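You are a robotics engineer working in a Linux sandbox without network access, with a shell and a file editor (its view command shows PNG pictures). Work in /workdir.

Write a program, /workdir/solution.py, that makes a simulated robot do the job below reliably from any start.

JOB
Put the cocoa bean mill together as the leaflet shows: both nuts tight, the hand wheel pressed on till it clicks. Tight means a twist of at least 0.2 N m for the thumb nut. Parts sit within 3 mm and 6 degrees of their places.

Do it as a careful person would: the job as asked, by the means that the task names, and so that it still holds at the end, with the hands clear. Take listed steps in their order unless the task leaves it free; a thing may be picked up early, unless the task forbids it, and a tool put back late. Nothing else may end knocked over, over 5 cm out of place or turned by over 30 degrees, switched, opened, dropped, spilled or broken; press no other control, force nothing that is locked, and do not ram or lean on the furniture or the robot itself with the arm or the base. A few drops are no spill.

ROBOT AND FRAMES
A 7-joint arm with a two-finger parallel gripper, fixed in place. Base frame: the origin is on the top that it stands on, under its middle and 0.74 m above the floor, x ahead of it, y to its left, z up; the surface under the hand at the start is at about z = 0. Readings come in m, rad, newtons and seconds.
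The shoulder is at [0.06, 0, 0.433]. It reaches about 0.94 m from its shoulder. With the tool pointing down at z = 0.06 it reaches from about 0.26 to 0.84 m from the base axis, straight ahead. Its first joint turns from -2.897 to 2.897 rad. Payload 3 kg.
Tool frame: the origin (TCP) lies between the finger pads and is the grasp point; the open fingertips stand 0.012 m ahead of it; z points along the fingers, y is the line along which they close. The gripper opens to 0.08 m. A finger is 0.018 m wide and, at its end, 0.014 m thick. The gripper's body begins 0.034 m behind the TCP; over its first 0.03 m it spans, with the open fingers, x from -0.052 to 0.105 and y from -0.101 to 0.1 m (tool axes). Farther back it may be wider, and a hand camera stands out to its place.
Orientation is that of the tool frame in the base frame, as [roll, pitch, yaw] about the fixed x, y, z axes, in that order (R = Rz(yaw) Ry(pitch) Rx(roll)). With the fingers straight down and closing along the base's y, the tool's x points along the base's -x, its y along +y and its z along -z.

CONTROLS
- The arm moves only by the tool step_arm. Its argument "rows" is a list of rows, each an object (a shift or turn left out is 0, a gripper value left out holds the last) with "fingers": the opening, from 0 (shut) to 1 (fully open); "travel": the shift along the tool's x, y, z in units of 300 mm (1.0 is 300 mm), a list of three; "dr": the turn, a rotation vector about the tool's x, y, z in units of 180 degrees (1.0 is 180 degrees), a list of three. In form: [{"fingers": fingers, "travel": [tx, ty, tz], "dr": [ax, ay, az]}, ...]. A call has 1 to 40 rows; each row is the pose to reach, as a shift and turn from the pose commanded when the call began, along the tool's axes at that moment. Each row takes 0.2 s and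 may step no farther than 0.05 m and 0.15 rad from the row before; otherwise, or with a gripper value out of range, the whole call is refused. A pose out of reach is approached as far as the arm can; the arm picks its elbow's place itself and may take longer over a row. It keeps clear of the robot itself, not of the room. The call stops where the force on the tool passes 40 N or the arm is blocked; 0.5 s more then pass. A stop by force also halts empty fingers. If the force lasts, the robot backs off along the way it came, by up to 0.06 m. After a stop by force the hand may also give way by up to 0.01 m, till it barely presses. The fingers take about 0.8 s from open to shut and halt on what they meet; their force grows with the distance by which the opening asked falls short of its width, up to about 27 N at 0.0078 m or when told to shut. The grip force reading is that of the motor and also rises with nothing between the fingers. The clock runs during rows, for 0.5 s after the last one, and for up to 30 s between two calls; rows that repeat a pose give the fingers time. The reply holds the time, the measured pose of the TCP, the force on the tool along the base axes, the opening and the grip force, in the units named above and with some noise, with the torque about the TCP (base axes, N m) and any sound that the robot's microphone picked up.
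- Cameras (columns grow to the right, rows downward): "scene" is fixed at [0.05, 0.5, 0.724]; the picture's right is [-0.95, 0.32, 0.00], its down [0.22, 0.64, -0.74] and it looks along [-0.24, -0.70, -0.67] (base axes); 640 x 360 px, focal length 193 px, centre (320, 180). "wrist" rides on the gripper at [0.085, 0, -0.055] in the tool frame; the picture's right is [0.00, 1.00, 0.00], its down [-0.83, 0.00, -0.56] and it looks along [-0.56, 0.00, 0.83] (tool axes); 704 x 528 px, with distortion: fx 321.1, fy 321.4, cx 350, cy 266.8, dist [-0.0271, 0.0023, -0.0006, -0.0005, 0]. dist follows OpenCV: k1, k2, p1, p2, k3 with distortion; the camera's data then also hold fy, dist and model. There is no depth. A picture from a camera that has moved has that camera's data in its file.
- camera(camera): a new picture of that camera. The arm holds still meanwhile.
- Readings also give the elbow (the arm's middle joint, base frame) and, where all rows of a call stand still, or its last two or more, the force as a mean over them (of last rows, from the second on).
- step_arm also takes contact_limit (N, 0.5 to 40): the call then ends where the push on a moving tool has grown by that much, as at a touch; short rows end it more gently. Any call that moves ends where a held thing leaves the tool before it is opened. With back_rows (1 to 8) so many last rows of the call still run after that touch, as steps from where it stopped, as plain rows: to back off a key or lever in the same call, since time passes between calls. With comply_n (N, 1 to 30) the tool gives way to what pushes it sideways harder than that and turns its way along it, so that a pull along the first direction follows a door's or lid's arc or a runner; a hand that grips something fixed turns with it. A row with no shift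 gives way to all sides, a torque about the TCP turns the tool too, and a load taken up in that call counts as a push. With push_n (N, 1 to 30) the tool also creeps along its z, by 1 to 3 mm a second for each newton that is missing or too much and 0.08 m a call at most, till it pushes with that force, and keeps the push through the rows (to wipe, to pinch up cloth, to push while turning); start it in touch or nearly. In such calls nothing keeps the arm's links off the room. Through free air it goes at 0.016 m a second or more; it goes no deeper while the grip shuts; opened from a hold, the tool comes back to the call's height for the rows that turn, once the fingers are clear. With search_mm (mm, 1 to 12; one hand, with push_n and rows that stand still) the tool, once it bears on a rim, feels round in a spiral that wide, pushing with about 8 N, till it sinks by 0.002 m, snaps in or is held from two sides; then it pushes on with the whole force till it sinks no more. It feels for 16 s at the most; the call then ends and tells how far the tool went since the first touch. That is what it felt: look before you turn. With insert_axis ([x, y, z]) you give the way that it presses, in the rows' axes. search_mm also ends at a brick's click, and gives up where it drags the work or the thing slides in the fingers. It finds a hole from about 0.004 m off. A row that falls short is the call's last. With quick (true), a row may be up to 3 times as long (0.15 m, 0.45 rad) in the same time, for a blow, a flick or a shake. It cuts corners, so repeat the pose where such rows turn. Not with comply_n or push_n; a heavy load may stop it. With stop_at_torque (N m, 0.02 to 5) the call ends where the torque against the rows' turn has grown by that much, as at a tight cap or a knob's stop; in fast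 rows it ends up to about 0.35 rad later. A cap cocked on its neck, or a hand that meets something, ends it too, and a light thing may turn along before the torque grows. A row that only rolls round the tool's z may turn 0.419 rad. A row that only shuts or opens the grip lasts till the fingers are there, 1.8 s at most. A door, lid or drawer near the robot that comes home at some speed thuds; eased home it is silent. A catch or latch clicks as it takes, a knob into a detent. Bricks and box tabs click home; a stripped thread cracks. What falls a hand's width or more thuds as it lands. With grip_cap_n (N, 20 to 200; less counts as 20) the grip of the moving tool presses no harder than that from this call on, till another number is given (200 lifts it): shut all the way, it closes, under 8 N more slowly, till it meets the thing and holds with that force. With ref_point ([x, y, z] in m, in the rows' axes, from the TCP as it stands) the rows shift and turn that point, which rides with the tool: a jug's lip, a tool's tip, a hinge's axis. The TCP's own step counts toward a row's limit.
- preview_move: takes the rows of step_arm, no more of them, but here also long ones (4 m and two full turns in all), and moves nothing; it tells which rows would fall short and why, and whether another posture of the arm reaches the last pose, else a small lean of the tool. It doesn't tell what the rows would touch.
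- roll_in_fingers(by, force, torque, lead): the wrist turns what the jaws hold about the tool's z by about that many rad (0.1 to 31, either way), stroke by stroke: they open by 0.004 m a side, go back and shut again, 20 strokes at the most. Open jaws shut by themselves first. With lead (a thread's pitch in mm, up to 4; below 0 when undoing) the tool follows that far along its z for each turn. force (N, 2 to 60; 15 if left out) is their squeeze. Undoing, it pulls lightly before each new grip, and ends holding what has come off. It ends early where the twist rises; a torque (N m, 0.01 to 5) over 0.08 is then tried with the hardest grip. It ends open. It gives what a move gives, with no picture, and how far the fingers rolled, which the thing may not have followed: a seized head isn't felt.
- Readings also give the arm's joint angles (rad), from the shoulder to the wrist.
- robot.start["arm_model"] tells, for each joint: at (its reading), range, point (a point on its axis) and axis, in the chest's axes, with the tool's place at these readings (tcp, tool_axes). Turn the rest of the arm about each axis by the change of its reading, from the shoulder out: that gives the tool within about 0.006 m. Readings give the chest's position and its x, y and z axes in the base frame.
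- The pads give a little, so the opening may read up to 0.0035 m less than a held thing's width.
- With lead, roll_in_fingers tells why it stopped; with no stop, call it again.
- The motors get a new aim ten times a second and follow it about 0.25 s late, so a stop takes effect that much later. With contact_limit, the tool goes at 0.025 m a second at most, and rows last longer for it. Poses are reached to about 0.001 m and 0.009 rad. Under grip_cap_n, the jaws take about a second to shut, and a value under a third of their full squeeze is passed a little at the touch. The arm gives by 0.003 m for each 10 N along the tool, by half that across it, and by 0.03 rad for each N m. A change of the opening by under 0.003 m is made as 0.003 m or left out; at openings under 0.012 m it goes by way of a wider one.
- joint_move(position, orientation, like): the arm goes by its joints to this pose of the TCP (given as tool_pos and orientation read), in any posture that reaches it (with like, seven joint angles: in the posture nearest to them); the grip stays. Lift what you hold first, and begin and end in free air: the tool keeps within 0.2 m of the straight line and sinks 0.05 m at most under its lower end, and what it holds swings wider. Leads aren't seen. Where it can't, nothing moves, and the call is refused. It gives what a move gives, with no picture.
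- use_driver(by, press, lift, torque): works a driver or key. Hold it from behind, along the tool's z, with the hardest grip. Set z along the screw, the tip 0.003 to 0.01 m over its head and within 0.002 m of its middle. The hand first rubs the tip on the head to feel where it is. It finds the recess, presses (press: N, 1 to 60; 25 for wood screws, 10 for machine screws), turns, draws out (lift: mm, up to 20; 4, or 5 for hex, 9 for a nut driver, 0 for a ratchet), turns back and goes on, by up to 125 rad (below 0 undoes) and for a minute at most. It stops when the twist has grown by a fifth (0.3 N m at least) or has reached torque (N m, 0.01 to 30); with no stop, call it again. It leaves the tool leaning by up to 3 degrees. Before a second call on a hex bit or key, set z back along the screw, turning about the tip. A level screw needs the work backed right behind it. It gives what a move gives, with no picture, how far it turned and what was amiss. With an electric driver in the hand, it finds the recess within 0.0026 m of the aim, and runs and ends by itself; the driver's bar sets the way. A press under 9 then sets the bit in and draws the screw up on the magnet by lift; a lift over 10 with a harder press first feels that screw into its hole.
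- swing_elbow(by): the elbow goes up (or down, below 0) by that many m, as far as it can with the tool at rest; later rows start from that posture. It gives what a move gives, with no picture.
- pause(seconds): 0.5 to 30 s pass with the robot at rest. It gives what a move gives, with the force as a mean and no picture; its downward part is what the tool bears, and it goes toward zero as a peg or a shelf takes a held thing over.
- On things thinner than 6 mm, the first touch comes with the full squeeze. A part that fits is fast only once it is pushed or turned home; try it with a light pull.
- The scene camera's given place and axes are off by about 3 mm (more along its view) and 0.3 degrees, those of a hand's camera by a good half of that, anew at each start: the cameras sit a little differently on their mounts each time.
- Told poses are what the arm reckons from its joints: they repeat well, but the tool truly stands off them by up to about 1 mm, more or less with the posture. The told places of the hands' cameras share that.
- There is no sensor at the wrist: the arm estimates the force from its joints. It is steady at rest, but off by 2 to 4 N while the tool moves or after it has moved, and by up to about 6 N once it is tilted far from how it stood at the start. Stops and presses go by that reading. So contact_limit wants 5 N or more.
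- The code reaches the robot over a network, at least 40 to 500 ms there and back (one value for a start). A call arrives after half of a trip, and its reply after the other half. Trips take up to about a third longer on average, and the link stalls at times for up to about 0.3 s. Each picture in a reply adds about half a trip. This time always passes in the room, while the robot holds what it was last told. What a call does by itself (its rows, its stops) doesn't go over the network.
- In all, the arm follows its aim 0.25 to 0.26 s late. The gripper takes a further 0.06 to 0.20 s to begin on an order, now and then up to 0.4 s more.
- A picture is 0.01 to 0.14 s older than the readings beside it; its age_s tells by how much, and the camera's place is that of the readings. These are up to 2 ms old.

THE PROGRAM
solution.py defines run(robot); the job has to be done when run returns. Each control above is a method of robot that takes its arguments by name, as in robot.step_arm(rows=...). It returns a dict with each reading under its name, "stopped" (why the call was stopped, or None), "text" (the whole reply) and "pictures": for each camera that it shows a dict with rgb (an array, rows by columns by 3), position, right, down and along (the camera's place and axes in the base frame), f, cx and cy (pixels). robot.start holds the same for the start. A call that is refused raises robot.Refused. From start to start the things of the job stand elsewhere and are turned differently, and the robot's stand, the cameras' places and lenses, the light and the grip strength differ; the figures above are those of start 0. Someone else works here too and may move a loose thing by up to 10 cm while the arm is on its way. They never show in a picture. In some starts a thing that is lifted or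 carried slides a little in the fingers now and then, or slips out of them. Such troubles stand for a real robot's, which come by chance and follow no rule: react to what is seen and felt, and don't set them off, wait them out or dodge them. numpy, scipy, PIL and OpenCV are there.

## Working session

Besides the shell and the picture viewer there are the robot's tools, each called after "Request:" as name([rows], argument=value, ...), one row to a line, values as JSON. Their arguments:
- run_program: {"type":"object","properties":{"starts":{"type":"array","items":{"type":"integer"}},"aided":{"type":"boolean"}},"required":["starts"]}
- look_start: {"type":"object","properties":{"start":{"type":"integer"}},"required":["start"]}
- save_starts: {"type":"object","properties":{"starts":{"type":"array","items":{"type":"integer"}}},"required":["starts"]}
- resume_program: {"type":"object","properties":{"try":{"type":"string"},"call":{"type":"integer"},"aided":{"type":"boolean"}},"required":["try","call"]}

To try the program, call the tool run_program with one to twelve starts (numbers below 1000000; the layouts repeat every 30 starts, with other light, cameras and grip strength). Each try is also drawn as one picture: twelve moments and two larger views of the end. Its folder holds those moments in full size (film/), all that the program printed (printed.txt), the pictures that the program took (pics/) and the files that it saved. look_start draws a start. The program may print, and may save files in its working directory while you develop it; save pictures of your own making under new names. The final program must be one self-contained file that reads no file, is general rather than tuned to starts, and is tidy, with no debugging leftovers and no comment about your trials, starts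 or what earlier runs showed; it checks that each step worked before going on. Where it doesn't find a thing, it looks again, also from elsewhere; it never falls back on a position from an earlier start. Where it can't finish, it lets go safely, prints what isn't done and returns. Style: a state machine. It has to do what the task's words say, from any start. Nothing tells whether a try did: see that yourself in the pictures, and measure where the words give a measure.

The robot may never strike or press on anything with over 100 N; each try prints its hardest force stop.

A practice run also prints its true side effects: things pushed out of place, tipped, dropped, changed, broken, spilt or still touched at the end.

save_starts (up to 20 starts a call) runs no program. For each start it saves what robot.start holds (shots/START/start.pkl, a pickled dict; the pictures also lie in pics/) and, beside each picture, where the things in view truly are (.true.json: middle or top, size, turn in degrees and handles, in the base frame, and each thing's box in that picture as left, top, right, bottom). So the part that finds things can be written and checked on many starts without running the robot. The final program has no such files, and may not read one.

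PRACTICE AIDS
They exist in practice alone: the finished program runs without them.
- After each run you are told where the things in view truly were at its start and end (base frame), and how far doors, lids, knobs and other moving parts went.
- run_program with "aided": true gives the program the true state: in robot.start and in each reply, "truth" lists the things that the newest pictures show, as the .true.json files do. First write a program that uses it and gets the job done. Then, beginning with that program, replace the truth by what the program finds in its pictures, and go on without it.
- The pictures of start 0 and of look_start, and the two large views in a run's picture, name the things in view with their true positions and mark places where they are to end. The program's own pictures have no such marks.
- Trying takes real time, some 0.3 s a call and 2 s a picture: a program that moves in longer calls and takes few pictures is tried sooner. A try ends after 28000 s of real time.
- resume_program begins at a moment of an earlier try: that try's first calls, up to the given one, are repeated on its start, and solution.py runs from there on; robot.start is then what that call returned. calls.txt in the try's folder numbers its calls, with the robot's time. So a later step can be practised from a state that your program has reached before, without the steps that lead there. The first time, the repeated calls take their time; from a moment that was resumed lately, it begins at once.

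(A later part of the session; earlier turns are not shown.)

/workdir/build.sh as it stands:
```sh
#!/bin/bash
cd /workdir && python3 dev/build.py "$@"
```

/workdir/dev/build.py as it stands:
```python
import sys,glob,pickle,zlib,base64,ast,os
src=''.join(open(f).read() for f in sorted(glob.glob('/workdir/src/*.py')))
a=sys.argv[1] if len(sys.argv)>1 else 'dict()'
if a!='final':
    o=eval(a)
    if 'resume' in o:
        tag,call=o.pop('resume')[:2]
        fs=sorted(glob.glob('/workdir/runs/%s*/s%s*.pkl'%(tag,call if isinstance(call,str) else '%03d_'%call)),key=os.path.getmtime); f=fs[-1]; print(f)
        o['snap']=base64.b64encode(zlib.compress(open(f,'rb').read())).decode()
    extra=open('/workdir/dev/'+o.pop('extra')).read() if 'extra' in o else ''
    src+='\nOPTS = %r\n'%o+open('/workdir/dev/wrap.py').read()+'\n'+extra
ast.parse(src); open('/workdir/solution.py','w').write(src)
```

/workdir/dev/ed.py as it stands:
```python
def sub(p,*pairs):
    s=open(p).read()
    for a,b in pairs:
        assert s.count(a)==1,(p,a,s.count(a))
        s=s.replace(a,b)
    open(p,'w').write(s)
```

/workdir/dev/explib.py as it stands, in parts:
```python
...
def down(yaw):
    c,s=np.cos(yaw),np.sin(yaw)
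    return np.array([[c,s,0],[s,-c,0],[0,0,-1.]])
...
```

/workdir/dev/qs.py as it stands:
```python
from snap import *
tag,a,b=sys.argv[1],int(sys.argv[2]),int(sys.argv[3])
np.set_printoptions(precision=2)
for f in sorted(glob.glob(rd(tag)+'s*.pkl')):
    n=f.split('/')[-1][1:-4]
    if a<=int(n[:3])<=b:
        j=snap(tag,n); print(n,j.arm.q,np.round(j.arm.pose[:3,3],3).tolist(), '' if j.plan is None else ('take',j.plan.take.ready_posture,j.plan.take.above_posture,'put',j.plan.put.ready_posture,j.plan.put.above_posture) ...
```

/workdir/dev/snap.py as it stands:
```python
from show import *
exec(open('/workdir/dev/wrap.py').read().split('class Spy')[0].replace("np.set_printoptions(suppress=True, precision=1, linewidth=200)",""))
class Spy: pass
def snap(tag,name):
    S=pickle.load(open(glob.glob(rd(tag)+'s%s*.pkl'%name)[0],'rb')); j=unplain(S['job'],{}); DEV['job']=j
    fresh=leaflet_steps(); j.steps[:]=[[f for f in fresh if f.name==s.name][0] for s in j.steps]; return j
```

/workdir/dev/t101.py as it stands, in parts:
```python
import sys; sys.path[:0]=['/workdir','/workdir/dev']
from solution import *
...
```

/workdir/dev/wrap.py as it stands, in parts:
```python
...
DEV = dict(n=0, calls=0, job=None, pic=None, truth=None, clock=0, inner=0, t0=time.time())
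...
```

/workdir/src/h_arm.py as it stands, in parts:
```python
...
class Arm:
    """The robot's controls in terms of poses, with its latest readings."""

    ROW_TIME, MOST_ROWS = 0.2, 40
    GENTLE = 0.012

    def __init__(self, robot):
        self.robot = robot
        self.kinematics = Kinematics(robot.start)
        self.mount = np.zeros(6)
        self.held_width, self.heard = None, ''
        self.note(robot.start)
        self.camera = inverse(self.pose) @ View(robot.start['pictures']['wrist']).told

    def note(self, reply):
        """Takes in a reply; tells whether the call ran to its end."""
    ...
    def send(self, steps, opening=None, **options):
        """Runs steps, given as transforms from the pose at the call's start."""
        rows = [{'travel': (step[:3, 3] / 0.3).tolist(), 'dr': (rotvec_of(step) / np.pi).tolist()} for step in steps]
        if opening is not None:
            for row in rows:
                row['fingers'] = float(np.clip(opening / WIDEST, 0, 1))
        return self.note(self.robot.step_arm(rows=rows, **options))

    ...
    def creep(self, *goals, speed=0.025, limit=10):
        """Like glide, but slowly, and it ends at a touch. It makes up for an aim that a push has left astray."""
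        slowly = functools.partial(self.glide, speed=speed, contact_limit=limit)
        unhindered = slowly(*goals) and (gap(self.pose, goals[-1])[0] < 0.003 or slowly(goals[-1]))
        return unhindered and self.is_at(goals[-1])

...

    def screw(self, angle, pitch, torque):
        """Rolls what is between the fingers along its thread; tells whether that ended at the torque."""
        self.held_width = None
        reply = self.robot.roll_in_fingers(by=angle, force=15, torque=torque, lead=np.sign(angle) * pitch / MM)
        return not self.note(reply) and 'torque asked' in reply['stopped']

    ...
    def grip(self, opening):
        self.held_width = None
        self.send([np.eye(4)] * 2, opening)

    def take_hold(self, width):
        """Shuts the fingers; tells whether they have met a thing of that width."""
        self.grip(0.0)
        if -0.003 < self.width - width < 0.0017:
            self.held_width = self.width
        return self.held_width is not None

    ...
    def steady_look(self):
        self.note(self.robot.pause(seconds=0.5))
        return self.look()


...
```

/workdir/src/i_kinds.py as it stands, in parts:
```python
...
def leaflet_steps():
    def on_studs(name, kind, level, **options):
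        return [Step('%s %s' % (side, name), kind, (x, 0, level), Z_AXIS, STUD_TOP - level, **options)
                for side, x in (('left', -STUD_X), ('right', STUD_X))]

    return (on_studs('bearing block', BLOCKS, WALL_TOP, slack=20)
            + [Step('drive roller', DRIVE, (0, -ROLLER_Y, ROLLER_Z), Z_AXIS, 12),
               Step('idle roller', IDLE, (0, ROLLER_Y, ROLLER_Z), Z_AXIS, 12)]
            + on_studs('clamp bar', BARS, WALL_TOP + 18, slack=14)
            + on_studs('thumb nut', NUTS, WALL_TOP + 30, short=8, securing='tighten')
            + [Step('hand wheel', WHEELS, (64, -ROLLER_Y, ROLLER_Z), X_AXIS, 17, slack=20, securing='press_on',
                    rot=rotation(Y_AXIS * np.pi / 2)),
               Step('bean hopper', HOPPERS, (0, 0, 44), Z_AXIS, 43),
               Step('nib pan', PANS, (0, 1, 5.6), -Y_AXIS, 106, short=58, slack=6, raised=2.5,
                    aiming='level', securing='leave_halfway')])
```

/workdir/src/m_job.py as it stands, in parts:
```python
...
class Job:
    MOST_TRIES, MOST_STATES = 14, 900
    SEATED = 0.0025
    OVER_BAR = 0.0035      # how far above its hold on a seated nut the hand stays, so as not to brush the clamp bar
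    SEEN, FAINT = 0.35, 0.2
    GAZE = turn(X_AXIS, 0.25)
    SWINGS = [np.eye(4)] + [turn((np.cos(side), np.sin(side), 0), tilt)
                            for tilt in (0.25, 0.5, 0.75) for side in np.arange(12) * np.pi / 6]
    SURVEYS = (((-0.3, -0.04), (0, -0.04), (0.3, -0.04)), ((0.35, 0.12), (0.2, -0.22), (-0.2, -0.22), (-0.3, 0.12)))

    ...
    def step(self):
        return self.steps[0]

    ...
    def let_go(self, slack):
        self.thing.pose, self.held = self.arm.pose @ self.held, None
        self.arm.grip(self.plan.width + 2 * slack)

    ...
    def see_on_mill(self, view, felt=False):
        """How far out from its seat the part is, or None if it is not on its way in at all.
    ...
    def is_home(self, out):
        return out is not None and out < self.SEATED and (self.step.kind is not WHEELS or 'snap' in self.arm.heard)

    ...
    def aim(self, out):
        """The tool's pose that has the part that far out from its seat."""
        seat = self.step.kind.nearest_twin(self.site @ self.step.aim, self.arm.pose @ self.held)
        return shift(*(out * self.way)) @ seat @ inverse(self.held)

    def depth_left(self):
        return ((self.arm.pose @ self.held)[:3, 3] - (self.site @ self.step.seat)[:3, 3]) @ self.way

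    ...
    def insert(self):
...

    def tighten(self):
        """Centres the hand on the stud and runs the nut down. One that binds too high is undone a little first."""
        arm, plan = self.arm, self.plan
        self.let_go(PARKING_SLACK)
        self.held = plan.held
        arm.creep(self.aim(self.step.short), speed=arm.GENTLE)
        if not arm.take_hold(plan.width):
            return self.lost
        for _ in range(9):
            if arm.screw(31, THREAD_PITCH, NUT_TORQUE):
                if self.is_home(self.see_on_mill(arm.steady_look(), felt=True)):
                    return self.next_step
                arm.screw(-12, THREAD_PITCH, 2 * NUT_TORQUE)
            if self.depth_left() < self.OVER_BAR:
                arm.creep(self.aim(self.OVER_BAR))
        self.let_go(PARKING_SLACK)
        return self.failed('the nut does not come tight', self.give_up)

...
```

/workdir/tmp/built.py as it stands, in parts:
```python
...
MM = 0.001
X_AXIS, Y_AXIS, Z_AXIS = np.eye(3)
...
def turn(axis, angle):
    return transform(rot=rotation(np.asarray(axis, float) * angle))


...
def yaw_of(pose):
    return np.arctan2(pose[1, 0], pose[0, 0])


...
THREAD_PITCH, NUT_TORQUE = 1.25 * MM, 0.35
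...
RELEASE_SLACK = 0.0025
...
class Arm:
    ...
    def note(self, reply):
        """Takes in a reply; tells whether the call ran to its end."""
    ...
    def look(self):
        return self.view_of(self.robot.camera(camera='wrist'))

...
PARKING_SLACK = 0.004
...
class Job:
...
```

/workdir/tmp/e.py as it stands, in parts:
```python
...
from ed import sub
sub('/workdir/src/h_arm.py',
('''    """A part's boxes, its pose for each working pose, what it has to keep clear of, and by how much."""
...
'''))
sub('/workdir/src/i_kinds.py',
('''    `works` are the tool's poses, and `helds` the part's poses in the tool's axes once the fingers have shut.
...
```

```bash
cd /workdir && grep -h -B3 -A3 'shut on nothing\|hold nothing' runs/0*/log.txt | cut -c1-260 | head -30; grep -l 'shut on nothing' runs/0*/log.txt
cp -r src old/src_030
python3 - <<'E'
import sys; sys.path.insert(0,'/workdir/dev')
from ed import sub
sub('/workdir/src/h_arm.py',
('''    GENTLE = 0.012

''','''    GENTLE = 0.012
    STROKE = 4.6           # a roll of the hand that stays clear of both ends of the last joint

'''),
('''    def screw(self, angle, pitch, torque):
        """Rolls what is between the fingers along its thread; tells whether that ended at the torque."""
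        self.held_width = None
        reply = self.robot.roll_in_fingers(by=angle, force=15, torque=torque, lead=np.sign(angle) * pitch / MM)
''','''    def wind_up(self, sense):
        """Rolls the open hand back to where a stroke in that sense (1 or -1) begins."""
        angle = (self.kinematics.low[6] + self.kinematics.high[6] - sense * self.STROKE) / 2 - self.q[6]
        self.send([turn(Z_AXIS, part) for part in np.linspace(0, angle, int(abs(angle) / 0.3) + 2)[1:]])

    def screw(self, sense, pitch, torque):
        """Gives what is between the fingers a stroke along its thread; tells whether that ended at the torque."""
        self.held_width = None
        reply = self.robot.roll_in_fingers(by=sense * self.STROKE, force=15, torque=torque, lead=sense * pitch / MM)
'''))
sub('/workdir/src/m_job.py',
('''    def tighten(self):
        """Centres the hand on the stud and runs the nut down. One that binds too high is undone a little first."""
        arm, plan = self.arm, self.plan
        self.let_go(PARKING_SLACK)
        self.held = plan.held
        arm.creep(self.aim(self.step.short), speed=arm.GENTLE)
        if not arm.take_hold(plan.width):
            return self.lost
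        for _ in range(9):
            if arm.screw(31, THREAD_PITCH, NUT_TORQUE):
                if self.is_home(self.see_on_mill(arm.steady_look(), felt=True)):
                    return self.next_step
                arm.screw(-12, THREAD_PITCH, 2 * NUT_TORQUE)
            if self.depth_left() < self.OVER_BAR:
                arm.creep(self.aim(self.OVER_BAR))
        self.let_go(PARKING_SLACK)
''','''    def poise(self, sense, out):
        """Readies the open hand for a stroke, centred on the stud for a nut that is that far out from its seat."""
        self.arm.wind_up(sense)
        self.arm.creep(self.aim(max(out, self.OVER_BAR)), speed=self.arm.GENTLE)

    def start_nut(self):
        """Leaves the nut on its stud, and feels from there whether it has stayed."""
        self.let_go(PARKING_SLACK)
        self.held = self.plan.held
        self.poise(1, self.step.short)
        return self.tighten if self.arm.take_hold(self.plan.width) else self.lost

    def tighten(self):
        """Runs the nut down stroke by stroke. One that binds too high is undone a little and tried again."""
        arm = self.arm
        for _ in range(self.MOST_STROKES):
            if arm.screw(1, THREAD_PITCH, NUT_TORQUE):
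                if self.is_home(self.see_on_mill(arm.steady_look(), felt=True)):
                    return self.next_step
                for _ in range(3):
                    self.poise(-1, self.depth_left())
                    arm.screw(-1, THREAD_PITCH, 2 * NUT_TORQUE)
                    arm.grip(self.plan.width + 2 * PARKING_SLACK)
            self.poise(1, self.depth_left())
        self.let_go(PARKING_SLACK)
'''),
('MOST_TRIES, MOST_STATES = 14, 900','MOST_TRIES, MOST_STATES, MOST_STROKES = 14, 900, 30'))
sub('/workdir/src/i_kinds.py',("securing='tighten'","securing='start_nut'"))
E
./build.sh "dict(verbose=1, limit=2400, until='hand wheel', resume=('030_start143','249_tighten'), state='start_nut')"
```

```text
   #263 step_arm {'contact_limit': 10} -> [-50.9   0.3 114.9] F[-2.1  0.1  1. ] w24.7 stopped in row 6: the force on the tool changed by as much as was asked; the commanded pose now lies on the row's line, as far along as the tool got
   depth left 7.7
[tighten] left thumb nut t=394 #263 real 411 
   #264 roll_in_fingers {'by': 31, 'force': 15, 'torque': 0.35, 'lead': 1.25} -> [-53.1   6.5 125.4] F[-0.5 -0.5  1.5] w0.0 fingers rolled: 16.842 | strokes: 7 | stopped: the grip shut on nothing
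   #265 roll_in_fingers {'by': 31, 'force': 15, 'torque': 0.35, 'lead': 1.25} -> [-53.1   6.5 125.4] F[-0.4 -0.3  1.5] w0.0 fingers rolled: 0.0 | strokes: 0 | stopped: the jaws are shut, and hold nothing
   #266 roll_in_fingers {'by': 31, 'force': 15, 'torque': 0.35, 'lead': 1.25} -> [-53.1   6.5 125.4] F[-0.5 -0.4  1.6] w0.0 fingers rolled: 0.0 | strokes: 0 | stopped: the jaws are shut, and hold nothing
   #267 roll_in_fingers {'by': 31, 'force': 15, 'torque': 0.35, 'lead': 1.25} -> [-53.1   6.5 125.4] F[-0.4 -0.3  1.4] w0.0 fingers rolled: 0.0 | strokes: 0 | stopped: the jaws are shut, and hold nothing
   #268 roll_in_fingers {'by': 31, 'force': 15, 'torque': 0.35, 'lead': 1.25} -> [-53.1   6.5 125.4] F[-0.4 -0.3  1.5] w0.0 fingers rolled: 0.0 | strokes: 0 | stopped: the jaws are shut, and hold nothing
   #269 roll_in_fingers {'by': 31, 'force': 15, 'torque': 0.35, 'lead': 1.25} -> [-53.1   6.5 125.4] F[-0.4 -0.3  1.5] w0.0 fingers rolled: 0.0 | strokes: 0 | stopped: the jaws are shut, and hold nothing
   depth left 18.3
[release] left thumb nut t=480 #269 real 486 
   #270 step_arm  -> [-53.1   6.5 125.3] F[-0.4 -0.4  1.2] w32.0 
runs/019_start0/log.txt
/workdir/runs/030_start143/s249_tighten.pkl
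```

```bash
cd /workdir && python3 - <<'E'
import sys; sys.path.insert(0,'/workdir/dev')
from ed import sub
sub('/workdir/src/m_job.py',
('''    def poise(self, sense, out):
        """Readies the open hand for a stroke, centred on the stud for a nut that is that far out from its seat."""
        self.arm.wind_up(sense)
        self.arm.creep(self.aim(max(out, self.OVER_BAR)), speed=self.arm.GENTLE)
''','''    def poise(self, sense):
        """Readies the hand for a stroke at the nut: open, wound back, and centred on the stud."""
        arm = self.arm
        if arm.width < self.plan.width + 2 * RELEASE_SLACK:
            arm.grip(self.plan.width + 2 * PARKING_SLACK)
        arm.wind_up(sense)
        arm.creep(self.aim(np.clip(self.depth_left(), self.OVER_BAR, self.step.short)), speed=arm.GENTLE)
'''),
('''        self.poise(1, self.step.short)
''','''        self.poise(1)
'''),
('''                    self.poise(-1, self.depth_left())
                    arm.screw(-1, THREAD_PITCH, 2 * NUT_TORQUE)
                    arm.grip(self.plan.width + 2 * PARKING_SLACK)
            self.poise(1, self.depth_left())
''','''                    self.poise(-1)
                    arm.screw(-1, THREAD_PITCH, 2 * NUT_TORQUE)
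            self.poise(1)
'''))
E
./build.sh "dict(verbose=1, limit=2400, until='hand wheel', resume=('030_start143','249_tighten'), state='start_nut')"
```

```text
/workdir/runs/030_start143/s249_tighten.pkl
```

Request:
resume_program(try="030_start143", call=249, aided=true)

```text
start 143: the program ran to its end; ended at 1077 s after 135 calls; force stops 0; side effects: none; picture: runs/031_start143/film.png
truly, at the start (base frame, m): brass bearing block middle [0.756, -0.47, 0.009], turned -85.0 degrees; clamp bar middle [0.715, -0.05, 0.006], turned -127.0 degrees; brass bearing block middle [0.615, -0.393, 0.009], turned -103.0 degrees; clamp bar middle [0.561, -0.143, 0.006], turned -25.0 degrees; drive roller middle [0.748, -0.246, 0.027], turned 98.0 degrees; idle roller middle [0.765, -0.311, 0.027], turned 98.0 degrees; bean hopper middle [0.232, -0.076, 0.054], turned -97.0 degrees; nib pan middle [0.218, -0.353, 0.015], turned 142.0 degrees; thumb nut middle [0.588, -0.345, 0.008], turned -173.0 degrees; thumb nut middle [0.329, -0.25, 0.008], turned -7.0 degrees; hand wheel middle [0.026, -0.307, 0.015], turned 42.0 degrees; roller rest middle [0.761, -0.277, 0.015], turned -172.0 degrees
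truly, at the end (base frame, m): brass bearing block middle [0.419, -0.268, 0.071], turned 180.0 degrees; clamp bar middle [0.419, -0.268, 0.086], turned 179.0 degrees; brass bearing block middle [0.522, -0.268, 0.071], turned 0.0 degrees; clamp bar middle [0.522, -0.268, 0.086], turned -1.0 degrees; drive roller middle [0.462, -0.249, 0.074], turned 90.0 degrees; idle roller middle [0.47, -0.287, 0.074], turned 90.0 degrees; bean hopper middle [0.232, -0.076, 0.054], turned -97.0 degrees; nib pan middle [0.218, -0.353, 0.015], turned 142.0 degrees; thumb nut middle [0.521, -0.268, 0.099], turned 171.0 degrees; thumb nut middle [0.419, -0.268, 0.099], turned -28.0 degrees; hand wheel middle [0.026, -0.307, 0.015], turned 42.0 degrees; leaflet middle [0.475, -0.589, 0.133], turned 179.0 degrees; roller rest middle [0.761, -0.277, 0.015], turned -172.0 degrees
[choose] hand wheel t=1077 #384 real 758
```

```bash
cd /workdir && cut -c1-250 runs/031_start143/log.txt | head -150; cd dev; python3 qs.py 031_143 240 400
```

```text
[start_nut] left thumb nut t=0 #249 real 0 
   #250 step_arm  -> [-51.2   0.7 115.4] F[-0.9 -0.5  0. ] w35.1 
   #251 step_arm  -> [-51.2   0.5 115.5] F[-0.9 -0.7 -1.3] w35.1 
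   #252 step_arm {'contact_limit': 10} -> [-51.3   0.6 115.6] F[-0.6 -1.1 -1.1] w35.1 
   #253 step_arm  -> [-51.4   0.2 115.5] F[-0.5  0.7 -1.2] w26.1 
[tighten] left thumb nut t=414 #253 real 5 
   #254 roll_in_fingers {'by': 4.6, 'force': 15, 'torque': 0.35, 'lead': 1.25} -> [-51.   -0.9 114.2] F[-0.1 -0.3 -0.7] w41.4 fingers rolled: 4.608 | strokes: 2
   #255 step_arm  -> [-51.7  -1.3 114.3] F[-0.8 -1.2  0.3] w41.4 
   #256 step_arm {'contact_limit': 10} -> [-50.5   0.3 114.1] F[-0.8 -0.5 -0.3] w41.4 
   #257 roll_in_fingers {'by': 4.6, 'force': 15, 'torque': 0.35, 'lead': 1.25} -> [-51.1  -0.1 113.5] F[ 0.6  0.4 -1.1] w38.7 fingers rolled: 4.608 | strokes: 2
   #258 step_arm  -> [-50.8   0.4 113.4] F[-0.7 -0.3 -1.2] w38.7 
   #259 step_arm {'contact_limit': 10} -> [-51.5  -0.6 113.4] F[-0.7 -0.4 -0.7] w38.7 
   #260 roll_in_fingers {'by': 4.6, 'force': 15, 'torque': 0.35, 'lead': 1.25} -> [-51.    0.1 112.4] F[ 0.3 -1.1 -1.7] w41.1 fingers rolled: 4.608 | strokes: 2
   #261 step_arm  -> [-51.1   0.  112.7] F[-0.8  0.3 -0.1] w41.1 
   #262 step_arm {'contact_limit': 10} -> [-51.1  -0.1 112.6] F[-0.5  0.5 -0.1] w41.1 
   #263 roll_in_fingers {'by': 4.6, 'force': 15, 'torque': 0.35, 'lead': 1.25} -> [-50.9  -0.1 111.9] F[-0.5 -1.3 -0.1] w41.4 fingers rolled: 4.608 | strokes: 2
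   #264 step_arm  -> [-51.5  -0.6 111.5] F[-0.5 -1.4 -2.1] w41.4 
   #265 step_arm {'contact_limit': 10} -> [-50.6   0.7 111.6] F[ 0.4 -1.1 -1. ] w41.4 
   #266 roll_in_fingers {'by': 4.6, 'force': 15, 'torque': 0.35, 'lead': 1.25} -> [-51.4  -0.3 110.5] F[-0.8 -0.1  0.3] w41.4 fingers rolled: 4.608 | strokes: 2
   #267 step_arm  -> [-51.5  -0.4 110.8] F[-0.9 -1.2 -0.5] w41.4 
   #268 step_arm {'contact_limit': 10} -> [-50.9   0.1 110.8] F[-0.7  0.  -0.5] w41.4 
   #269 roll_in_fingers {'by': 4.6, 'force': 15, 'torque': 0.35, 'lead': 1.25} -> [-51.4  -0.3 110. ] F[-0.5 -0.3 -0.6] w40.5 fingers rolled: 4.608 | strokes: 2
   #270 step_arm  -> [-51.5  -0.1 110.4] F[-0.6 -1.3 -0.4] w40.5 
   #271 step_arm {'contact_limit': 10} -> [-50.6  -0.4 111.6] F[-0.8 -0.7 -0.3] w40.5 
   #272 roll_in_fingers {'by': 4.6, 'force': 15, 'torque': 0.35, 'lead': 1.25} -> [-50.6   0.2 110.6] F[ 0.3  0.2 -2.1] w38.7 fingers rolled: 4.608 | strokes: 2
   #273 step_arm  -> [-50.5   0.8 111. ] F[ 0.3 -1.2  0.8] w38.7 
   #274 step_arm {'contact_limit': 10} -> [-51.1  -0.1 110.8] F[-0.2 -1.   0. ] w38.7 
   #275 roll_in_fingers {'by': 4.6, 'force': 15, 'torque': 0.35, 'lead': 1.25} -> [-51.    0.2 110. ] F[-1.  -0.3  0.1] w39.9 fingers rolled: 4.608 | strokes: 2
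   #276 step_arm  -> [-51.5  -0.3 110.7] F[-1.2  0.4  0.1] w39.9 
   #277 step_arm {'contact_limit': 10} -> [-50.8   0.4 110.9] F[-0.9 -0.6 -0.8] w39.9 
   #278 roll_in_fingers {'by': 4.6, 'force': 15, 'torque': 0.35, 'lead': 1.25} -> [-51.3  -0.4 110.8] F[-1.7 -0.2 -0.5] w40.2 fingers rolled: 4.608 | strokes: 2
   #279 step_arm  -> [-51.4  -0.7 110.8] F[ 0.3  0.3 -0.3] w40.2 
   #280 step_arm {'contact_limit': 10} -> [-50.7   0.3 110.5] F[-0.2  0.7 -0.5] w40.2 
   #281 roll_in_fingers {'by': 4.6, 'force': 15, 'torque': 0.35, 'lead': 1.25} -> [-51.7  -0.7 110.8] F[-0.8 -0.3  0. ] w40.2 fingers rolled: 4.608 | strokes: 2
   #282 step_arm  -> [-51.7  -0.8 110.7] F[-0.2 -0.7  0.2] w40.2 
   #283 step_arm {'contact_limit': 10} -> [-51.4  -0.5 111.5] F[-1.1  1.  -0.5] w40.2 
   #284 roll_in_fingers {'by': 4.6, 'force': 15, 'torque': 0.35, 'lead': 1.25} -> [-49.5   0.9 111.7] F[-0.4  0.4 -0.2] w40.2 fingers rolled: 4.608 | strokes: 2
   #285 step_arm  -> [-50.1   1.3 111.9] F[-0.3 -1.  -0.9] w40.2 
   #286 step_arm {'contact_limit': 10} -> [-50.8   0.1 111.8] F[ 0.4 -1.4 -0.5] w40.2 
   #287 roll_in_fingers {'by': 4.6, 'force': 15, 'torque': 0.35, 'lead': 1.25} -> [-50.4   0.3 111.5] F[ 0.   0.  -0.7] w40.2 fingers rolled: 4.608 | strokes: 3
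   #288 step_arm  -> [-50.5   1.6 111.6] F[ 0.  -0.5 -0.4] w40.2 
   #289 step_arm {'contact_limit': 10} -> [-50.9  -0.8 111.7] F[-0.3 -0.2 -1. ] w40.2 
   #290 roll_in_fingers {'by': 4.6, 'force': 15, 'torque': 0.35, 'lead': 1.25} -> [-51.4  -0.7 111.9] F[ 0.5 -0.4 -0.7] w40.5 fingers rolled: 4.608 | strokes: 3
   #291 step_arm  -> [-51.3  -0.3 112. ] F[-1.1 -0.7 -0.2] w40.5 
   #292 step_arm {'contact_limit': 10} -> [-51.1  -0.3 111.7] F[-0.7  0.   0.8] w40.5 
   #293 roll_in_fingers {'by': 4.6, 'force': 15, 'torque': 0.35, 'lead': 1.25} -> [-50.5  -0.9 111. ] F[ 0.  -0.5  0. ] w40.2 fingers rolled: 4.608 | strokes: 2
   #294 step_arm  -> [-51.1  -1.4 111.4] F[-0.3 -1.6  0.1] w40.2 
   #295 step_arm {'contact_limit': 10} -> [-51.1   0.1 111.1] F[-0.2 -1.  -0.1] w40.2 
   #296 roll_in_fingers {'by': 4.6, 'force': 15, 'torque': 0.35, 'lead': 1.25} -> [-51.   -0.7 111.1] F[-0.4 -0.4 -1.3] w40.5 fingers rolled: 4.608 | strokes: 3
   #297 step_arm  -> [-51.4  -0.8 111.1] F[-0.3 -0.4 -0.5] w40.5 
   #298 step_arm {'contact_limit': 10} -> [-50.9  -0.2 111.2] F[ 0.1 -0.3  0.3] w40.5 
   #299 roll_in_fingers {'by': 4.6, 'force': 15, 'torque': 0.35, 'lead': 1.25} -> [-50.8  -0.2 111.7] F[-0.4  0.3 -0.5] w41.1 fingers rolled: 3.246 | strokes: 4 | stopped: the twist at the wrist rose to the torque asked for
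   #300 pause  -> [-50.8  -0.2 111.7] F[-0.4  0.6 -0.6] w41.1 
   p054 see_mill 0.36 n959 at [-0.  -0.3  0. ] moved [-0.1 -0.2  0.5] rot [-0.1 -0.  -0.1]
   p054 see_on_mill 0.68 n172 at [-51.2  -0.1  92. ] moved [ 0.1 -0.1  0.3] rot [0.1 0.1 0. ]
[next_step] left thumb nut t=695 #301 real 327 
   #302 step_arm  -> [-50.6  -1.  138.3] F[-0.1 -0.7 -0.7] w41.1 
   #303 step_arm  -> [-50.8   1.2 141.7] F[ 0.3 -0.3 -0.5] w41.1 
[choose] right thumb nut t=697 #303 real 328 
   plan thumb nut at [140.9 -18.    0. ] tilt 0 w27 o39 lean 0 cost 0.8 -> mill [ 51.    0.  116.3] lean 0 cost 0.0
[approach] right thumb nut t=697 #303 real 329 
   #304 step_arm  -> [-50.8   1.1 141.6] F[ 0.3 -0.2 -0.5] w38.1 
   #305 joint_move  -> [141.9 -17.6 181.5] F[ 0.   0.2 -1. ] w38.1 
   #306 joint_move  -> [141.2 -17.9 141.6] F[ 0.6 -0.8  0.3] w38.1 
   #307 pause  -> [141.3 -17.8 141.8] F[ 0.4 -0.9  0.2] w38.1 
   p055 see_thing 0.83 n79 at [141.4 -17.8   0. ] moved [0.5 0.2 0. ] rot [0. 0. 0.]
   p055 see_thing 0.83 n79 at [141.4 -17.7  -0.1] moved [-0.   0.  -0.1] rot [0. 0. 0.]
   #309 step_arm {'contact_limit': 10} -> [140.7 -18.2  46.4] F[-0.1  0.2 -0.4] w38.1 
   #310 pause  -> [140.7 -18.2  46.4] F[ 0.  -0.2 -0.3] w38.1 
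   p056 see_thing 0.79 n132 at [140.8 -17.8   0. ] moved [-0.5 -0.1  0. ] rot [0. 0. 0.]
   p056 see_thing 0.78 n132 at [140.8 -17.8  -0. ] moved [-0.  0. -0.] rot [-0.  0.  0.]
[pick] right thumb nut t=709 #311 real 336 
   #312 step_arm {'contact_limit': 8} -> [140.7 -17.5  15.9] F[ 0.2 -0.4  0.5] w38.1 
   #313 step_arm  -> [140.8 -17.3  15.9] F[-0.4 -1.   0.7] w25.5 
[carry] right thumb nut t=714 #313 real 339 
   #314 step_arm  -> [141.4 -17.8  47. ] F[-1.2 -0.5  0. ] w25.5 
   #315 step_arm  -> [141.6 -17.6 137.4] F[-0.6 -0.9  0. ] w25.5 
   #316 step_arm  -> [ 50.7  -0.  163.2] F[ 0.2  0.2 -1.2] w25.5 
   #317 step_arm {'contact_limit': 10} -> [ 50.6   0.2 138.5] F[ 0.6 -1.1 -1.3] w25.5 
[line_up] right thumb nut t=720 #317 real 345 
   #318 step_arm {'contact_limit': 10} -> [ 50.5   0.3 138.3] F[ 0.2 -1.  -0.3] w25.5 
   #319 pause  -> [ 50.4   0.1 138.3] F[ 0.2 -0.9 -0.5] w25.5 
   p057 see_held 0.74 n109 at [-0.1  0.2 16.2] moved [-0.4  0.2  0.3] rot [ 0.   0.1 -0. ]
   p057 see_mill 0.43 n1220 at [-0.3  0.1 -0.2] moved [-0.3  0.1 -0.2] rot [ 0. -0.  0.]
   #321 step_arm {'contact_limit': 10} -> [ 51.    0.8 128.1] F[ 0.  -0.9 -1. ] w25.5 
   #322 pause  -> [ 50.8   0.3 128.6] F[-0.3 -0.9 -1.4] w25.5 
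   p058 see_held 0.75 n109 at [-0.2  0.2 16.2] moved [-0.1 -0.   0.1] rot [ 0. -0. -0.]
   p058 see_mill 0.41 n1231 at [-0.1  0.1 -0.5] moved [ 0.3 -0.1 -0.3] rot [ 0.  0. -0.]
[insert] right thumb nut t=724 #323 real 351 
   #324 step_arm {'contact_limit': 10} -> [ 50.9   0.1 115.6] F[ 0.  -0.2  1.4] w25.5 stopped in row 7: TOUCH
   depth left 8.1
[start_nut] right thumb nut t=727 #324 real 354 
   #325 step_arm  -> [ 50.9   0.1 115.6] F[ 0.  -0.6  0.9] w34.5 
   #326 step_arm  -> [ 51.2  -0.1 115.3] F[ 0.   0.  -0.9] w34.5 
   #327 step_arm {'contact_limit': 10} -> [ 51.1  -0.1 115.4] F[ 0.7 -0.3 -0.6] w34.5 
   #328 step_arm  -> [ 51.1  -0.  115.3] F[ 0.1 -0.4 -0.2] w24.9 
[tighten] right thumb nut t=733 #328 real 358 
   #329 roll_in_fingers {'by': 4.6, 'force': 15, 'torque': 0.35, 'lead': 1.25} -> [ 51.2   0.1 114.2] F[-0.9  0.  -0.5] w39.6 fingers rolled: 4.608 | strokes: 2
   #330 step_arm  -> [ 51.   -0.1 114.4] F[-0.2 -1.1 -0.2] w39.6 
   #331 step_arm {'contact_limit': 10} -> [ 51.   -0.  114.5] F[-0.3 -1.   0.2] w39.6 
   #332 roll_in_fingers {'by': 4.6, 'force': 15, 'torque': 0.35, 'lead': 1.25} -> [ 50.5  -0.1 113.7] F[-1.   0.8  0.2] w40.5 fingers rolled: 4.608 | strokes: 2
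   #333 step_arm  -> [ 50.1  -0.9 113.5] F[-0.7 -0.2 -0.8] w40.5 
   #334 step_arm {'contact_limit': 10} -> [ 50.9   0.7 113.6] F[-0.3 -0.7 -0.7] w40.5 
   #335 roll_in_fingers {'by': 4.6, 'force': 15, 'torque': 0.35, 'lead': 1.25} -> [ 50.5  -0.1 112.8] F[-1.  -0.6 -0.3] w40.2 fingers rolled: 4.608 | strokes: 2
   #336 step_arm  -> [ 50.4  -0.4 112.8] F[-0.4 -1.6 -0.7] w40.2 
   #337 step_arm {'contact_limit': 10} -> [ 50.9   0.2 112.9] F[-0.4 -0.5 -0.6] w40.2 
   #338 roll_in_fingers {'by': 4.6, 'force': 15, 'torque': 0.35, 'lead': 1.25} -> [ 50.7   0.1 112.1] F[-0.3 -0.7 -0.5] w41.1 fingers rolled: 4.608 | strokes: 2
   #339 step_arm  -> [ 50.5   0.1 112.1] F[-0.3 -0.5 -0.3] w41.1 
   #340 step_arm {'contact_limit': 10} -> [ 50.9  -0.6 111.9] F[ 0.2 -0.4 -0.5] w41.1 
   #341 roll_in_fingers {'by': 4.6, 'force': 15, 'torque': 0.35, 'lead': 1.25} -> [ 51.8   0.4 111. ] F[-0.2 -0.4 -0.2] w41.4 fingers rolled: 4.608 | strokes: 2
   #342 step_arm  -> [ 52.1   0.7 110.8] F[ 0.3 -0.4 -1.5] w41.4 
   #343 step_arm {'contact_limit': 10} -> [ 49.9  -0.3 111.9] F[ 0.2 -0.6 -1.1] w41.4 
   #344 roll_in_fingers {'by': 4.6, 'force': 15, 'torque': 0.35, 'lead': 1.25} -> [ 50.8  -0.  110.9] F[-0.2 -0.6  1.1] w41.4 fingers rolled: 4.608 | strokes: 2
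   #345 step_arm  -> [ 50.7  -0.1 111. ] F[ 1.2  0.2 -0.2] w41.4 
   #346 step_arm {'contact_limit': 10} -> [ 50.7  -0.1 111. ] F[ 0.6 -0.1 -0.4] w41.4 
   #347 roll_in_fingers {'by': 4.6, 'force': 15, 'torque': 0.35, 'lead': 1.25} -> [ 50.9   0.2 110.1] F[ 0.2 -0.1  0.1] w40.2 fingers rolled: 4.608 | strokes: 2
   #348 step_arm  -> [ 51.    0.5 110.4] F[ 0.6  0.  -0.4] w40.2 
   #349 step_arm {'contact_limit': 10} -> [ 50.9   0.1 111. ] F[ 0.6 -0.5 -0.7] w40.2 
   #350 roll_in_fingers {'by': 4.6, 'force': 15, 'torque': 0.35, 'lead': 1.25} -> [ 50.8   0.1 110.2] F[ 1.  -1.  -0.3] w38.7 fingers rolled: 4.608 | strokes: 2
   #351 step_arm  -> [ 51.1  -0.2 110.1] F[ 0.2 -1.1 -0.3] w38.7 
   #352 step_arm {'contact_limit': 10} -> [ 50.3  -0.2 111.4] F[ 0.8 -1.2 -0.8] w38.7 
   #353 roll_in_fingers {'by': 4.6, 'force': 15, 'torque': 0.35, 'lead': 1.25} -> [ 51.8   0.3 111.9] F[ 0.9 -0.9 -0.8] w39.3 fingers rolled: 4.608 | strokes: 2
   #354 step_arm  -> [ 51.3   0.3 111.8] F[0.9 0.  0.5] w39.3 
   #355 step_arm {'contact_limit': 10} -> [ 51.5   0.6 111.7] F[ 0.3 -0.2  0.7] w39.3 
   #356 roll_in_fingers {'by': 4.6, 'force': 15, 'torque': 0.35, 'lead': 1.25} -> [ 51.1   0.9 111.3] F[-0.8 -0.2 -0.7] w40.2 fingers rolled: 4.608 | strokes: 3
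   #357 step_arm  -> [ 51.4   0.7 111.1] F[-0.3  0.3 -0.5] w40.2 
   #358 step_arm {'contact_limit': 10} -> [ 51.    0.4 111. ] F[-0.7 -0.7 -1.1] w40.2 
   #359 roll_in_fingers {'by': 4.6, 'force': 15, 'torque': 0.35, 'lead': 1.25} -> [ 52.    0.4 111. ] F[-0.2 -0.8 -0.6] w40.2 fingers rolled: 4.608 | strokes: 2
   #360 step_arm  -> [ 50.9   0.6 110.7] F[ 0.4 -0.6  0.4] w40.2 
   #361 step_arm {'contact_limit': 10} -> [ 52.1  -0.1 111.5] F[ 0.5 -1.   0. ] w40.2 
   #362 roll_in_fingers {'by': 4.6, 'force': 15, 'torque': 0.35, 'lead': 1.25} -> [ 48.3  -1.6 111.4] F[ 0.4 -0.9  0. ] w40.5 fingers rolled: 4.608 | strokes: 2
   #363 step_arm  -> [ 48.6  -1.5 111.6] F[ 0.  -1.2 -0.2] w40.5 
   #364 step_arm {'contact_limit': 10} -> [ 50.9   0.2 111.4] F[ 0.  -0.7  0.3] w40.5 
   #365 roll_in_fingers {'by': 4.6, 'force': 15, 'torque': 0.35, 'lead': 1.25} -> [ 50.6  -0.  111.1] F[ 0.5 -1.  -1.1] w41.4 fingers rolled: 4.608 | strokes: 4
   #366 step_arm  -> [ 50.5  -0.3 110.6] F[-0.1  0.3  0.2] w41.4 
   #367 step_arm {'contact_limit': 10} -> [ 51.    0.5 111.7] F[-1.3  0.1 -0.1] w41.4 
   #368 roll_in_fingers {'by': 4.6, 'force': 15, 'torque': 0.35, 'lead': 1.25} -> [ 50.5  -0.  111. ] F[-0.6 -0.5  0. ] w41.4 fingers rolled: 4.608 | strokes: 3
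   #369 step_arm  -> [ 50.8   0.5 110.8] F[ 0.  -1.2  0. ] w41.4 
   #370 step_arm {'contact_limit': 10} -> [ 51.2  -0.6 111.3] F[-0.1 -0.1 -0.5] w41.4 
   #371 roll_in_fingers {'by': 4.6, 'force': 15, 'torque': 0.35, 'lead': 1.25} -> [ 52.5  -0.1 111.5] F[ 0.6 -0.5 -0.2] w40.8 fingers rolled: 4.608 | strokes: 4
   #372 step_arm  -> [ 52.5   0.8 111.5] F[ 0.3 -0.9 -0.7] w40.8 
   #373 step_arm {'contact_limit': 10} -> [ 51.4  -0.3 111.2] F[ 1.  -0.5 -0.5] w40.8 
   #374 roll_in_fingers {'by': 4.6, 'force': 15, 'torque': 0.35, 'lead': 1.25} -> [ 50.9  -0.6 111.7] F[-0.6 -0.7 -0.5] w41.1 fingers rolled: 4.608 | strokes: 4
   #375 step_arm  -> [ 49.9  -0.9 111.5] F[-0.1 -0.6 -1.2] w41.1 
   #376 step_arm {'contact_limit': 10} -> [ 51.2   0.5 111.3] F[ 0.2 -0.3 -1.4] w41.1 
   #377 roll_in_fingers {'by': 4.6, 'force': 15, 'torque': 0.35, 'lead': 1.25} -> [ 50.7   0.1 111.3] F[-0.1 -0.6 -0.3] w41.1 fingers rolled: 4.608 | strokes: 4
   #378 step_arm  -> [ 50.1   0.5 110.7] F[ 0.1  0.4 -0.7] w41.1 
   #379 step_arm {'contact_limit': 10} -> [ 50.9  -0.2 111.8] F[-0.2 -0.3 -0.2] w41.1 
   #380 roll_in_fingers {'by': 4.6, 'force': 15, 'torque': 0.35, 'lead': 1.25} -> [ 51.2   0.2 111.4] F[-1.3 -0.8 -0.2] w41.1 fingers rolled: 1.1 | strokes: 4 | stopped: the twist at the wrist rose to the torque asked for
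   #381 pause  -> [ 51.2   0.2 111.4] F[-1.1 -0.8 -0.2] w41.1 
249_start_nut [-0.49  0.56 -0.04  2.23  0.04  0.35  0.85] [0.521, -0.269, 0.115] 
253_tighten [-1.26  0.73  0.65  2.17 -0.89  0.54 -2.45] [0.521, -0.268, 0.116] 
301_next_step [-0.36  0.58 -0.13  2.23  0.22  0.34 -0.05] [0.521, -0.268, 0.112] 
303_approach [-0.35  0.5  -0.16  2.25  0.2   0.4  -0.04] [0.521, -0.269, 0.142] 
303_choose [-0.35  0.5  -0.16  2.25  0.2   0.4  -0.04] [0.521, -0.269, 0.142] 
311_pick [-0.74  0.61 -0.04  2.66 -0.14 -0.13  0.09] [0.329, -0.25, 0.047] 
313_carry [-0.75  0.72 -0.04  2.61 -0.14 -0.19  0.09] [0.329, -0.251, 0.016] ('take', array([-0.75,  0.61, -0.03,  2.66, -0.14, -0.13,  0.09]), array([-0.84,  0.24,  0.06,  2.79, -0.12,  0.11,  0.06]), 'put', array([-0.68,  0.36,  0.03,  2.54, -0.05,  0.24,  0.09]), array([-0.68,  0.35,  0.03,  2.54, -0.04,  0.25,  0.09]))
317_line_up [-0.76  0.36  0.09  2.54 -0.11  0.23  0.13] [0.419, -0.268, 0.138] 
323_insert [-0.75  0.4   0.08  2.53 -0.12  0.21  0.14] [0.419, -0.268, 0.129] 
324_start_nut [-0.74  0.44  0.07  2.52 -0.13  0.18  0.14] [0.419, -0.268, 0.116] 
328_tighten [-1.4   0.57  0.59  2.44 -0.99  0.37 -2.47] [0.419, -0.268, 0.115] 
382_next_step [-0.75  0.45  0.08  2.52 -0.18  0.18 -1.07] [0.418, -0.268, 0.112] 
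384_choose [-0.78  0.36  0.11  2.54 -0.15  0.25 -1.09] [0.418, -0.268, 0.142] 
```

```bash
cd /workdir && cat > dev/x_roll.py <<'E'
def _exp(self):
    arm, plan = self.arm, self.plan
    np.set_printoptions(precision=2)
    def tell(tag):
        arm.look()
        nuts = [t for t in (DEV['truth'] or []) if 'nut' in str(t.get('name'))]
        print('>>', tag, 'q', arm.q, 'yaw %.2f' % yaw_of(arm.pose), [(t.get('middle'), t.get('turned', t.get('turn'))) for t in nuts] or nuts)
    self.let_go(PARKING_SLACK)
    self.held = plan.held
    arm.creep(self.aim(self.step.short), speed=arm.GENTLE)
    arm.take_hold(plan.width); arm.held_width = None
    tell('start'); print(DEV['truth'][:2])
    for i in range(3):
        r = arm.robot.roll_in_fingers(by=31, force=15, torque=0.35, lead=1.25); arm.note(r)
        tell('roll')
        if r['stopped']: break
        if self.depth_left() < self.OVER_BAR: arm.creep(self.aim(self.OVER_BAR))
    for i in range(4):
        arm.send([turn(Z_AXIS, a) for a in np.linspace(0, -1.2, 6)[1:]])
        tell('back')
Job.exp = _exp
E
./build.sh "dict(verbose=1, limit=2400, resume=('030_start143','249_tighten'), state='exp', extra='x_roll.py')"
```

```text
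/workdir/runs/030_start143/s249_tighten.pkl
```

Request:
resume_program(try="030_start143", call=249, aided=true)

```text
start 143: the program ran to its end; ended at 587 s after 19 calls; force stops 0; side effects: none; picture: runs/032_start143/film.png
truly, at the start (base frame, m): brass bearing block middle [0.756, -0.47, 0.009], turned -85.0 degrees; clamp bar middle [0.715, -0.05, 0.006], turned -127.0 degrees; brass bearing block middle [0.615, -0.393, 0.009], turned -103.0 degrees; clamp bar middle [0.561, -0.143, 0.006], turned -25.0 degrees; drive roller middle [0.748, -0.246, 0.027], turned 98.0 degrees; idle roller middle [0.765, -0.311, 0.027], turned 98.0 degrees; bean hopper middle [0.232, -0.076, 0.054], turned -97.0 degrees; nib pan middle [0.218, -0.353, 0.015], turned 142.0 degrees; thumb nut middle [0.588, -0.345, 0.008], turned -173.0 degrees; thumb nut middle [0.329, -0.25, 0.008], turned -7.0 degrees; hand wheel middle [0.026, -0.307, 0.015], turned 42.0 degrees; roller rest middle [0.761, -0.277, 0.015], turned -172.0 degrees
truly, at the end (base frame, m): brass bearing block middle [0.419, -0.268, 0.071], turned -180.0 degrees; clamp bar middle [0.419, -0.268, 0.086], turned -180.0 degrees; brass bearing block middle [0.522, -0.268, 0.071], turned 0.0 degrees; clamp bar middle [0.522, -0.268, 0.086], turned 0.0 degrees; drive roller middle [0.461, -0.249, 0.075], turned 90.0 degrees; idle roller middle [0.47, -0.287, 0.075], turned 90.0 degrees; bean hopper middle [0.232, -0.076, 0.054], turned -97.0 degrees; nib pan middle [0.218, -0.353, 0.015], turned 142.0 degrees; thumb nut middle [0.521, -0.268, 0.099], turned 176.0 degrees; hand wheel middle [0.026, -0.307, 0.015], turned 42.0 degrees; roller rest middle [0.761, -0.277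, 0.015], turned -172.0 degrees; leaflet middle [0.475, -0.589, 0.133], turned 179.0 degrees
[_exp] left thumb nut t=0 #249 real 0
```

```bash
cd /workdir && cut -c1-400 runs/032_start143/log.txt
```

```text
[_exp] left thumb nut t=0 #249 real 0 
   #250 step_arm  -> [-51.1    0.75 115.4 ] F[-1.  -0.5  0.3] w35.1 
   #251 step_arm {'contact_limit': 10} -> [-51.2    0.75 115.4 ] F[-0.8 -0.5  0.1] w35.1 
   #252 step_arm  -> [-51.1    0.25 115.1 ] F[-0.7 -0.5  0.7] w26.1 
>> start q [-0.48  0.56 -0.04  2.23  0.04  0.35  0.86] yaw 1.73 [(None, None), (None, None)]
[{'name': 'brass bearing block', 'centre': [0.419, -0.268, 0.071], 'size': [0.016, 0.066, 0.018], 'yaw': -180.0, 'tilt': 0, 'foot_top_z': [0.062, 0.08]}, {'name': 'clamp bar', 'centre': [0.419, -0.268, 0.086], 'size': [0.016, 0.066, 0.012], 'yaw': -180.0, 'tilt': 0, 'foot_top_z': [0.08, 0.092]}]
   #254 roll_in_fingers {'by': 31, 'force': 15, 'torque': 0.35, 'lead': 1.25} -> [-50.6    0.05 112.  ] F[-0.7 -0.6 -1.3] w41.4 fingers rolled: 17.279 | strokes: 7
>> roll q [ 0.04  0.67 -0.5   2.19  0.75  0.45  1.94] yaw 0.15 [(None, None)]
   #256 roll_in_fingers {'by': 31, 'force': 15, 'torque': 0.35, 'lead': 1.25} -> [-50.7    0.05 109.  ] F[-1.4  0.6 -0.1] w41.4 fingers rolled: 15.708 | strokes: 6
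>> roll q [ 0.1   0.69 -0.54  2.19  0.83  0.45  1.91] yaw 0.13 [(None, None)]
   #258 step_arm {'contact_limit': 10} -> [-50.8    0.55 111.9 ] F[-0.1  0.  -0.9] w41.4 
   #259 roll_in_fingers {'by': 31, 'force': 15, 'torque': 0.35, 'lead': 1.25} -> [-51.1   -0.15 111.2 ] F[-1.5 -1.2 -0.4] w41.4 fingers rolled: 5.009 | strokes: 5 | stopped: the twist at the wrist rose to the torque asked for
>> roll q [-0.23  0.6  -0.25  2.21  0.41  0.37  0.41] yaw 1.91 [(None, None), (None, None)]
   #261 step_arm  -> [-51.7   -0.15 110.9 ] F[-0.1 -0.5 -0.3] w41.4 
>> back q [-0.48  0.58 -0.04  2.23  0.07  0.34 -0.55] yaw 3.11 [(None, None)]
   #263 step_arm  -> [-50.8   -0.45 110.4 ] F[-0.4 -0.4 -1.1] w41.4 
>> back q [-0.75  0.59  0.18  2.22 -0.29  0.36 -1.49] yaw -1.97 [(None, None)]
   #265 step_arm  -> [-51.4    0.15 111.  ] F[-0.2 -0.2  1. ] w41.4 
>> back q [-1.    0.64  0.4   2.2  -0.6   0.41 -2.48] yaw -0.77 [(None, None)]
   #267 step_arm  -> [-51.1    0.45 110.8 ] F[ 0.   0.1 -0.3] w41.4 
>> back q [-1.21  0.72  0.6   2.17 -0.86  0.51 -3.51] yaw 0.42 [(None, None)]
```

```bash
cd /workdir && cat > dev/x_roll.py <<'E'
def _exp(self):
    arm, plan = self.arm, self.plan
    np.set_printoptions(precision=2)
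    def tell(tag):
        arm.look()
        nuts = [t for t in (DEV['truth'] or []) if 'nut' in str(t.get('name')) and t['centre'][2] > 0.05]
        print('>>', tag, 't %.0f' % DEV['clock'], 'q', arm.q, 'yaw %.0f' % np.degrees(yaw_of(arm.pose)), [(t['foot_top_z'], t['centre'][2], t['yaw']) for t in nuts])
    self.start_nut(); arm.held_width = None
    tell('start')
    for i in range(13):
        r = arm.robot.roll_in_fingers(by=4.6, force=15, torque=0.35, lead=1.25); arm.note(r)
        tell('roll')
        if r['stopped']: break
        self.poise(1)
    for i in range(2):
        r = arm.robot.roll_in_fingers(by=31, force=15, torque=0.35, lead=1.25); arm.note(r)
        tell('long')
        self.poise(1)
Job.exp = _exp
E
./build.sh "dict(verbose=0, limit=2400, resume=('030_start143','249_tighten'), state='exp', extra='x_roll.py')"
```

```text
/workdir/runs/030_start143/s249_tighten.pkl
```

Request:
resume_program(try="030_start143", call=249, aided=true)

```text
start 143: the program ran to its end; ended at 726 s after 65 calls; force stops 0; side effects: none; picture: runs/033_start143/film.png
truly, at the start (base frame, m): brass bearing block middle [0.756, -0.47, 0.009], turned -85.0 degrees; clamp bar middle [0.715, -0.05, 0.006], turned -127.0 degrees; brass bearing block middle [0.615, -0.393, 0.009], turned -103.0 degrees; clamp bar middle [0.561, -0.143, 0.006], turned -25.0 degrees; drive roller middle [0.748, -0.246, 0.027], turned 98.0 degrees; idle roller middle [0.765, -0.311, 0.027], turned 98.0 degrees; bean hopper middle [0.232, -0.076, 0.054], turned -97.0 degrees; nib pan middle [0.218, -0.353, 0.015], turned 142.0 degrees; thumb nut middle [0.588, -0.345, 0.008], turned -173.0 degrees; thumb nut middle [0.329, -0.25, 0.008], turned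 -7.0 degrees; hand wheel middle [0.026, -0.307, 0.015], turned 42.0 degrees; roller rest middle [0.761, -0.277, 0.015], turned -172.0 degrees
truly, at the end (base frame, m): brass bearing block middle [0.419, -0.268, 0.071], turned -180.0 degrees; clamp bar middle [0.419, -0.268, 0.086], turned -180.0 degrees; brass bearing block middle [0.522, -0.268, 0.071], turned 0.0 degrees; clamp bar middle [0.522, -0.268, 0.086], turned -1.0 degrees; drive roller middle [0.462, -0.249, 0.075], turned 90.0 degrees; idle roller middle [0.47, -0.287, 0.075], turned 90.0 degrees; bean hopper middle [0.232, -0.076, 0.054], turned -97.0 degrees; nib pan middle [0.218, -0.353, 0.015], turned 142.0 degrees; thumb nut middle [0.521, -0.268, 0.099], turned 170.0 degrees; hand wheel middle [0.026, -0.307, 0.015], turned 42.0 degrees; roller rest middle [0.761, -0.277, 0.015], turned -172.0 degrees; leaflet middle [0.475, -0.589, 0.133], turned 179.0 degrees
[_exp] left thumb nut t=0 #249 real 0
```

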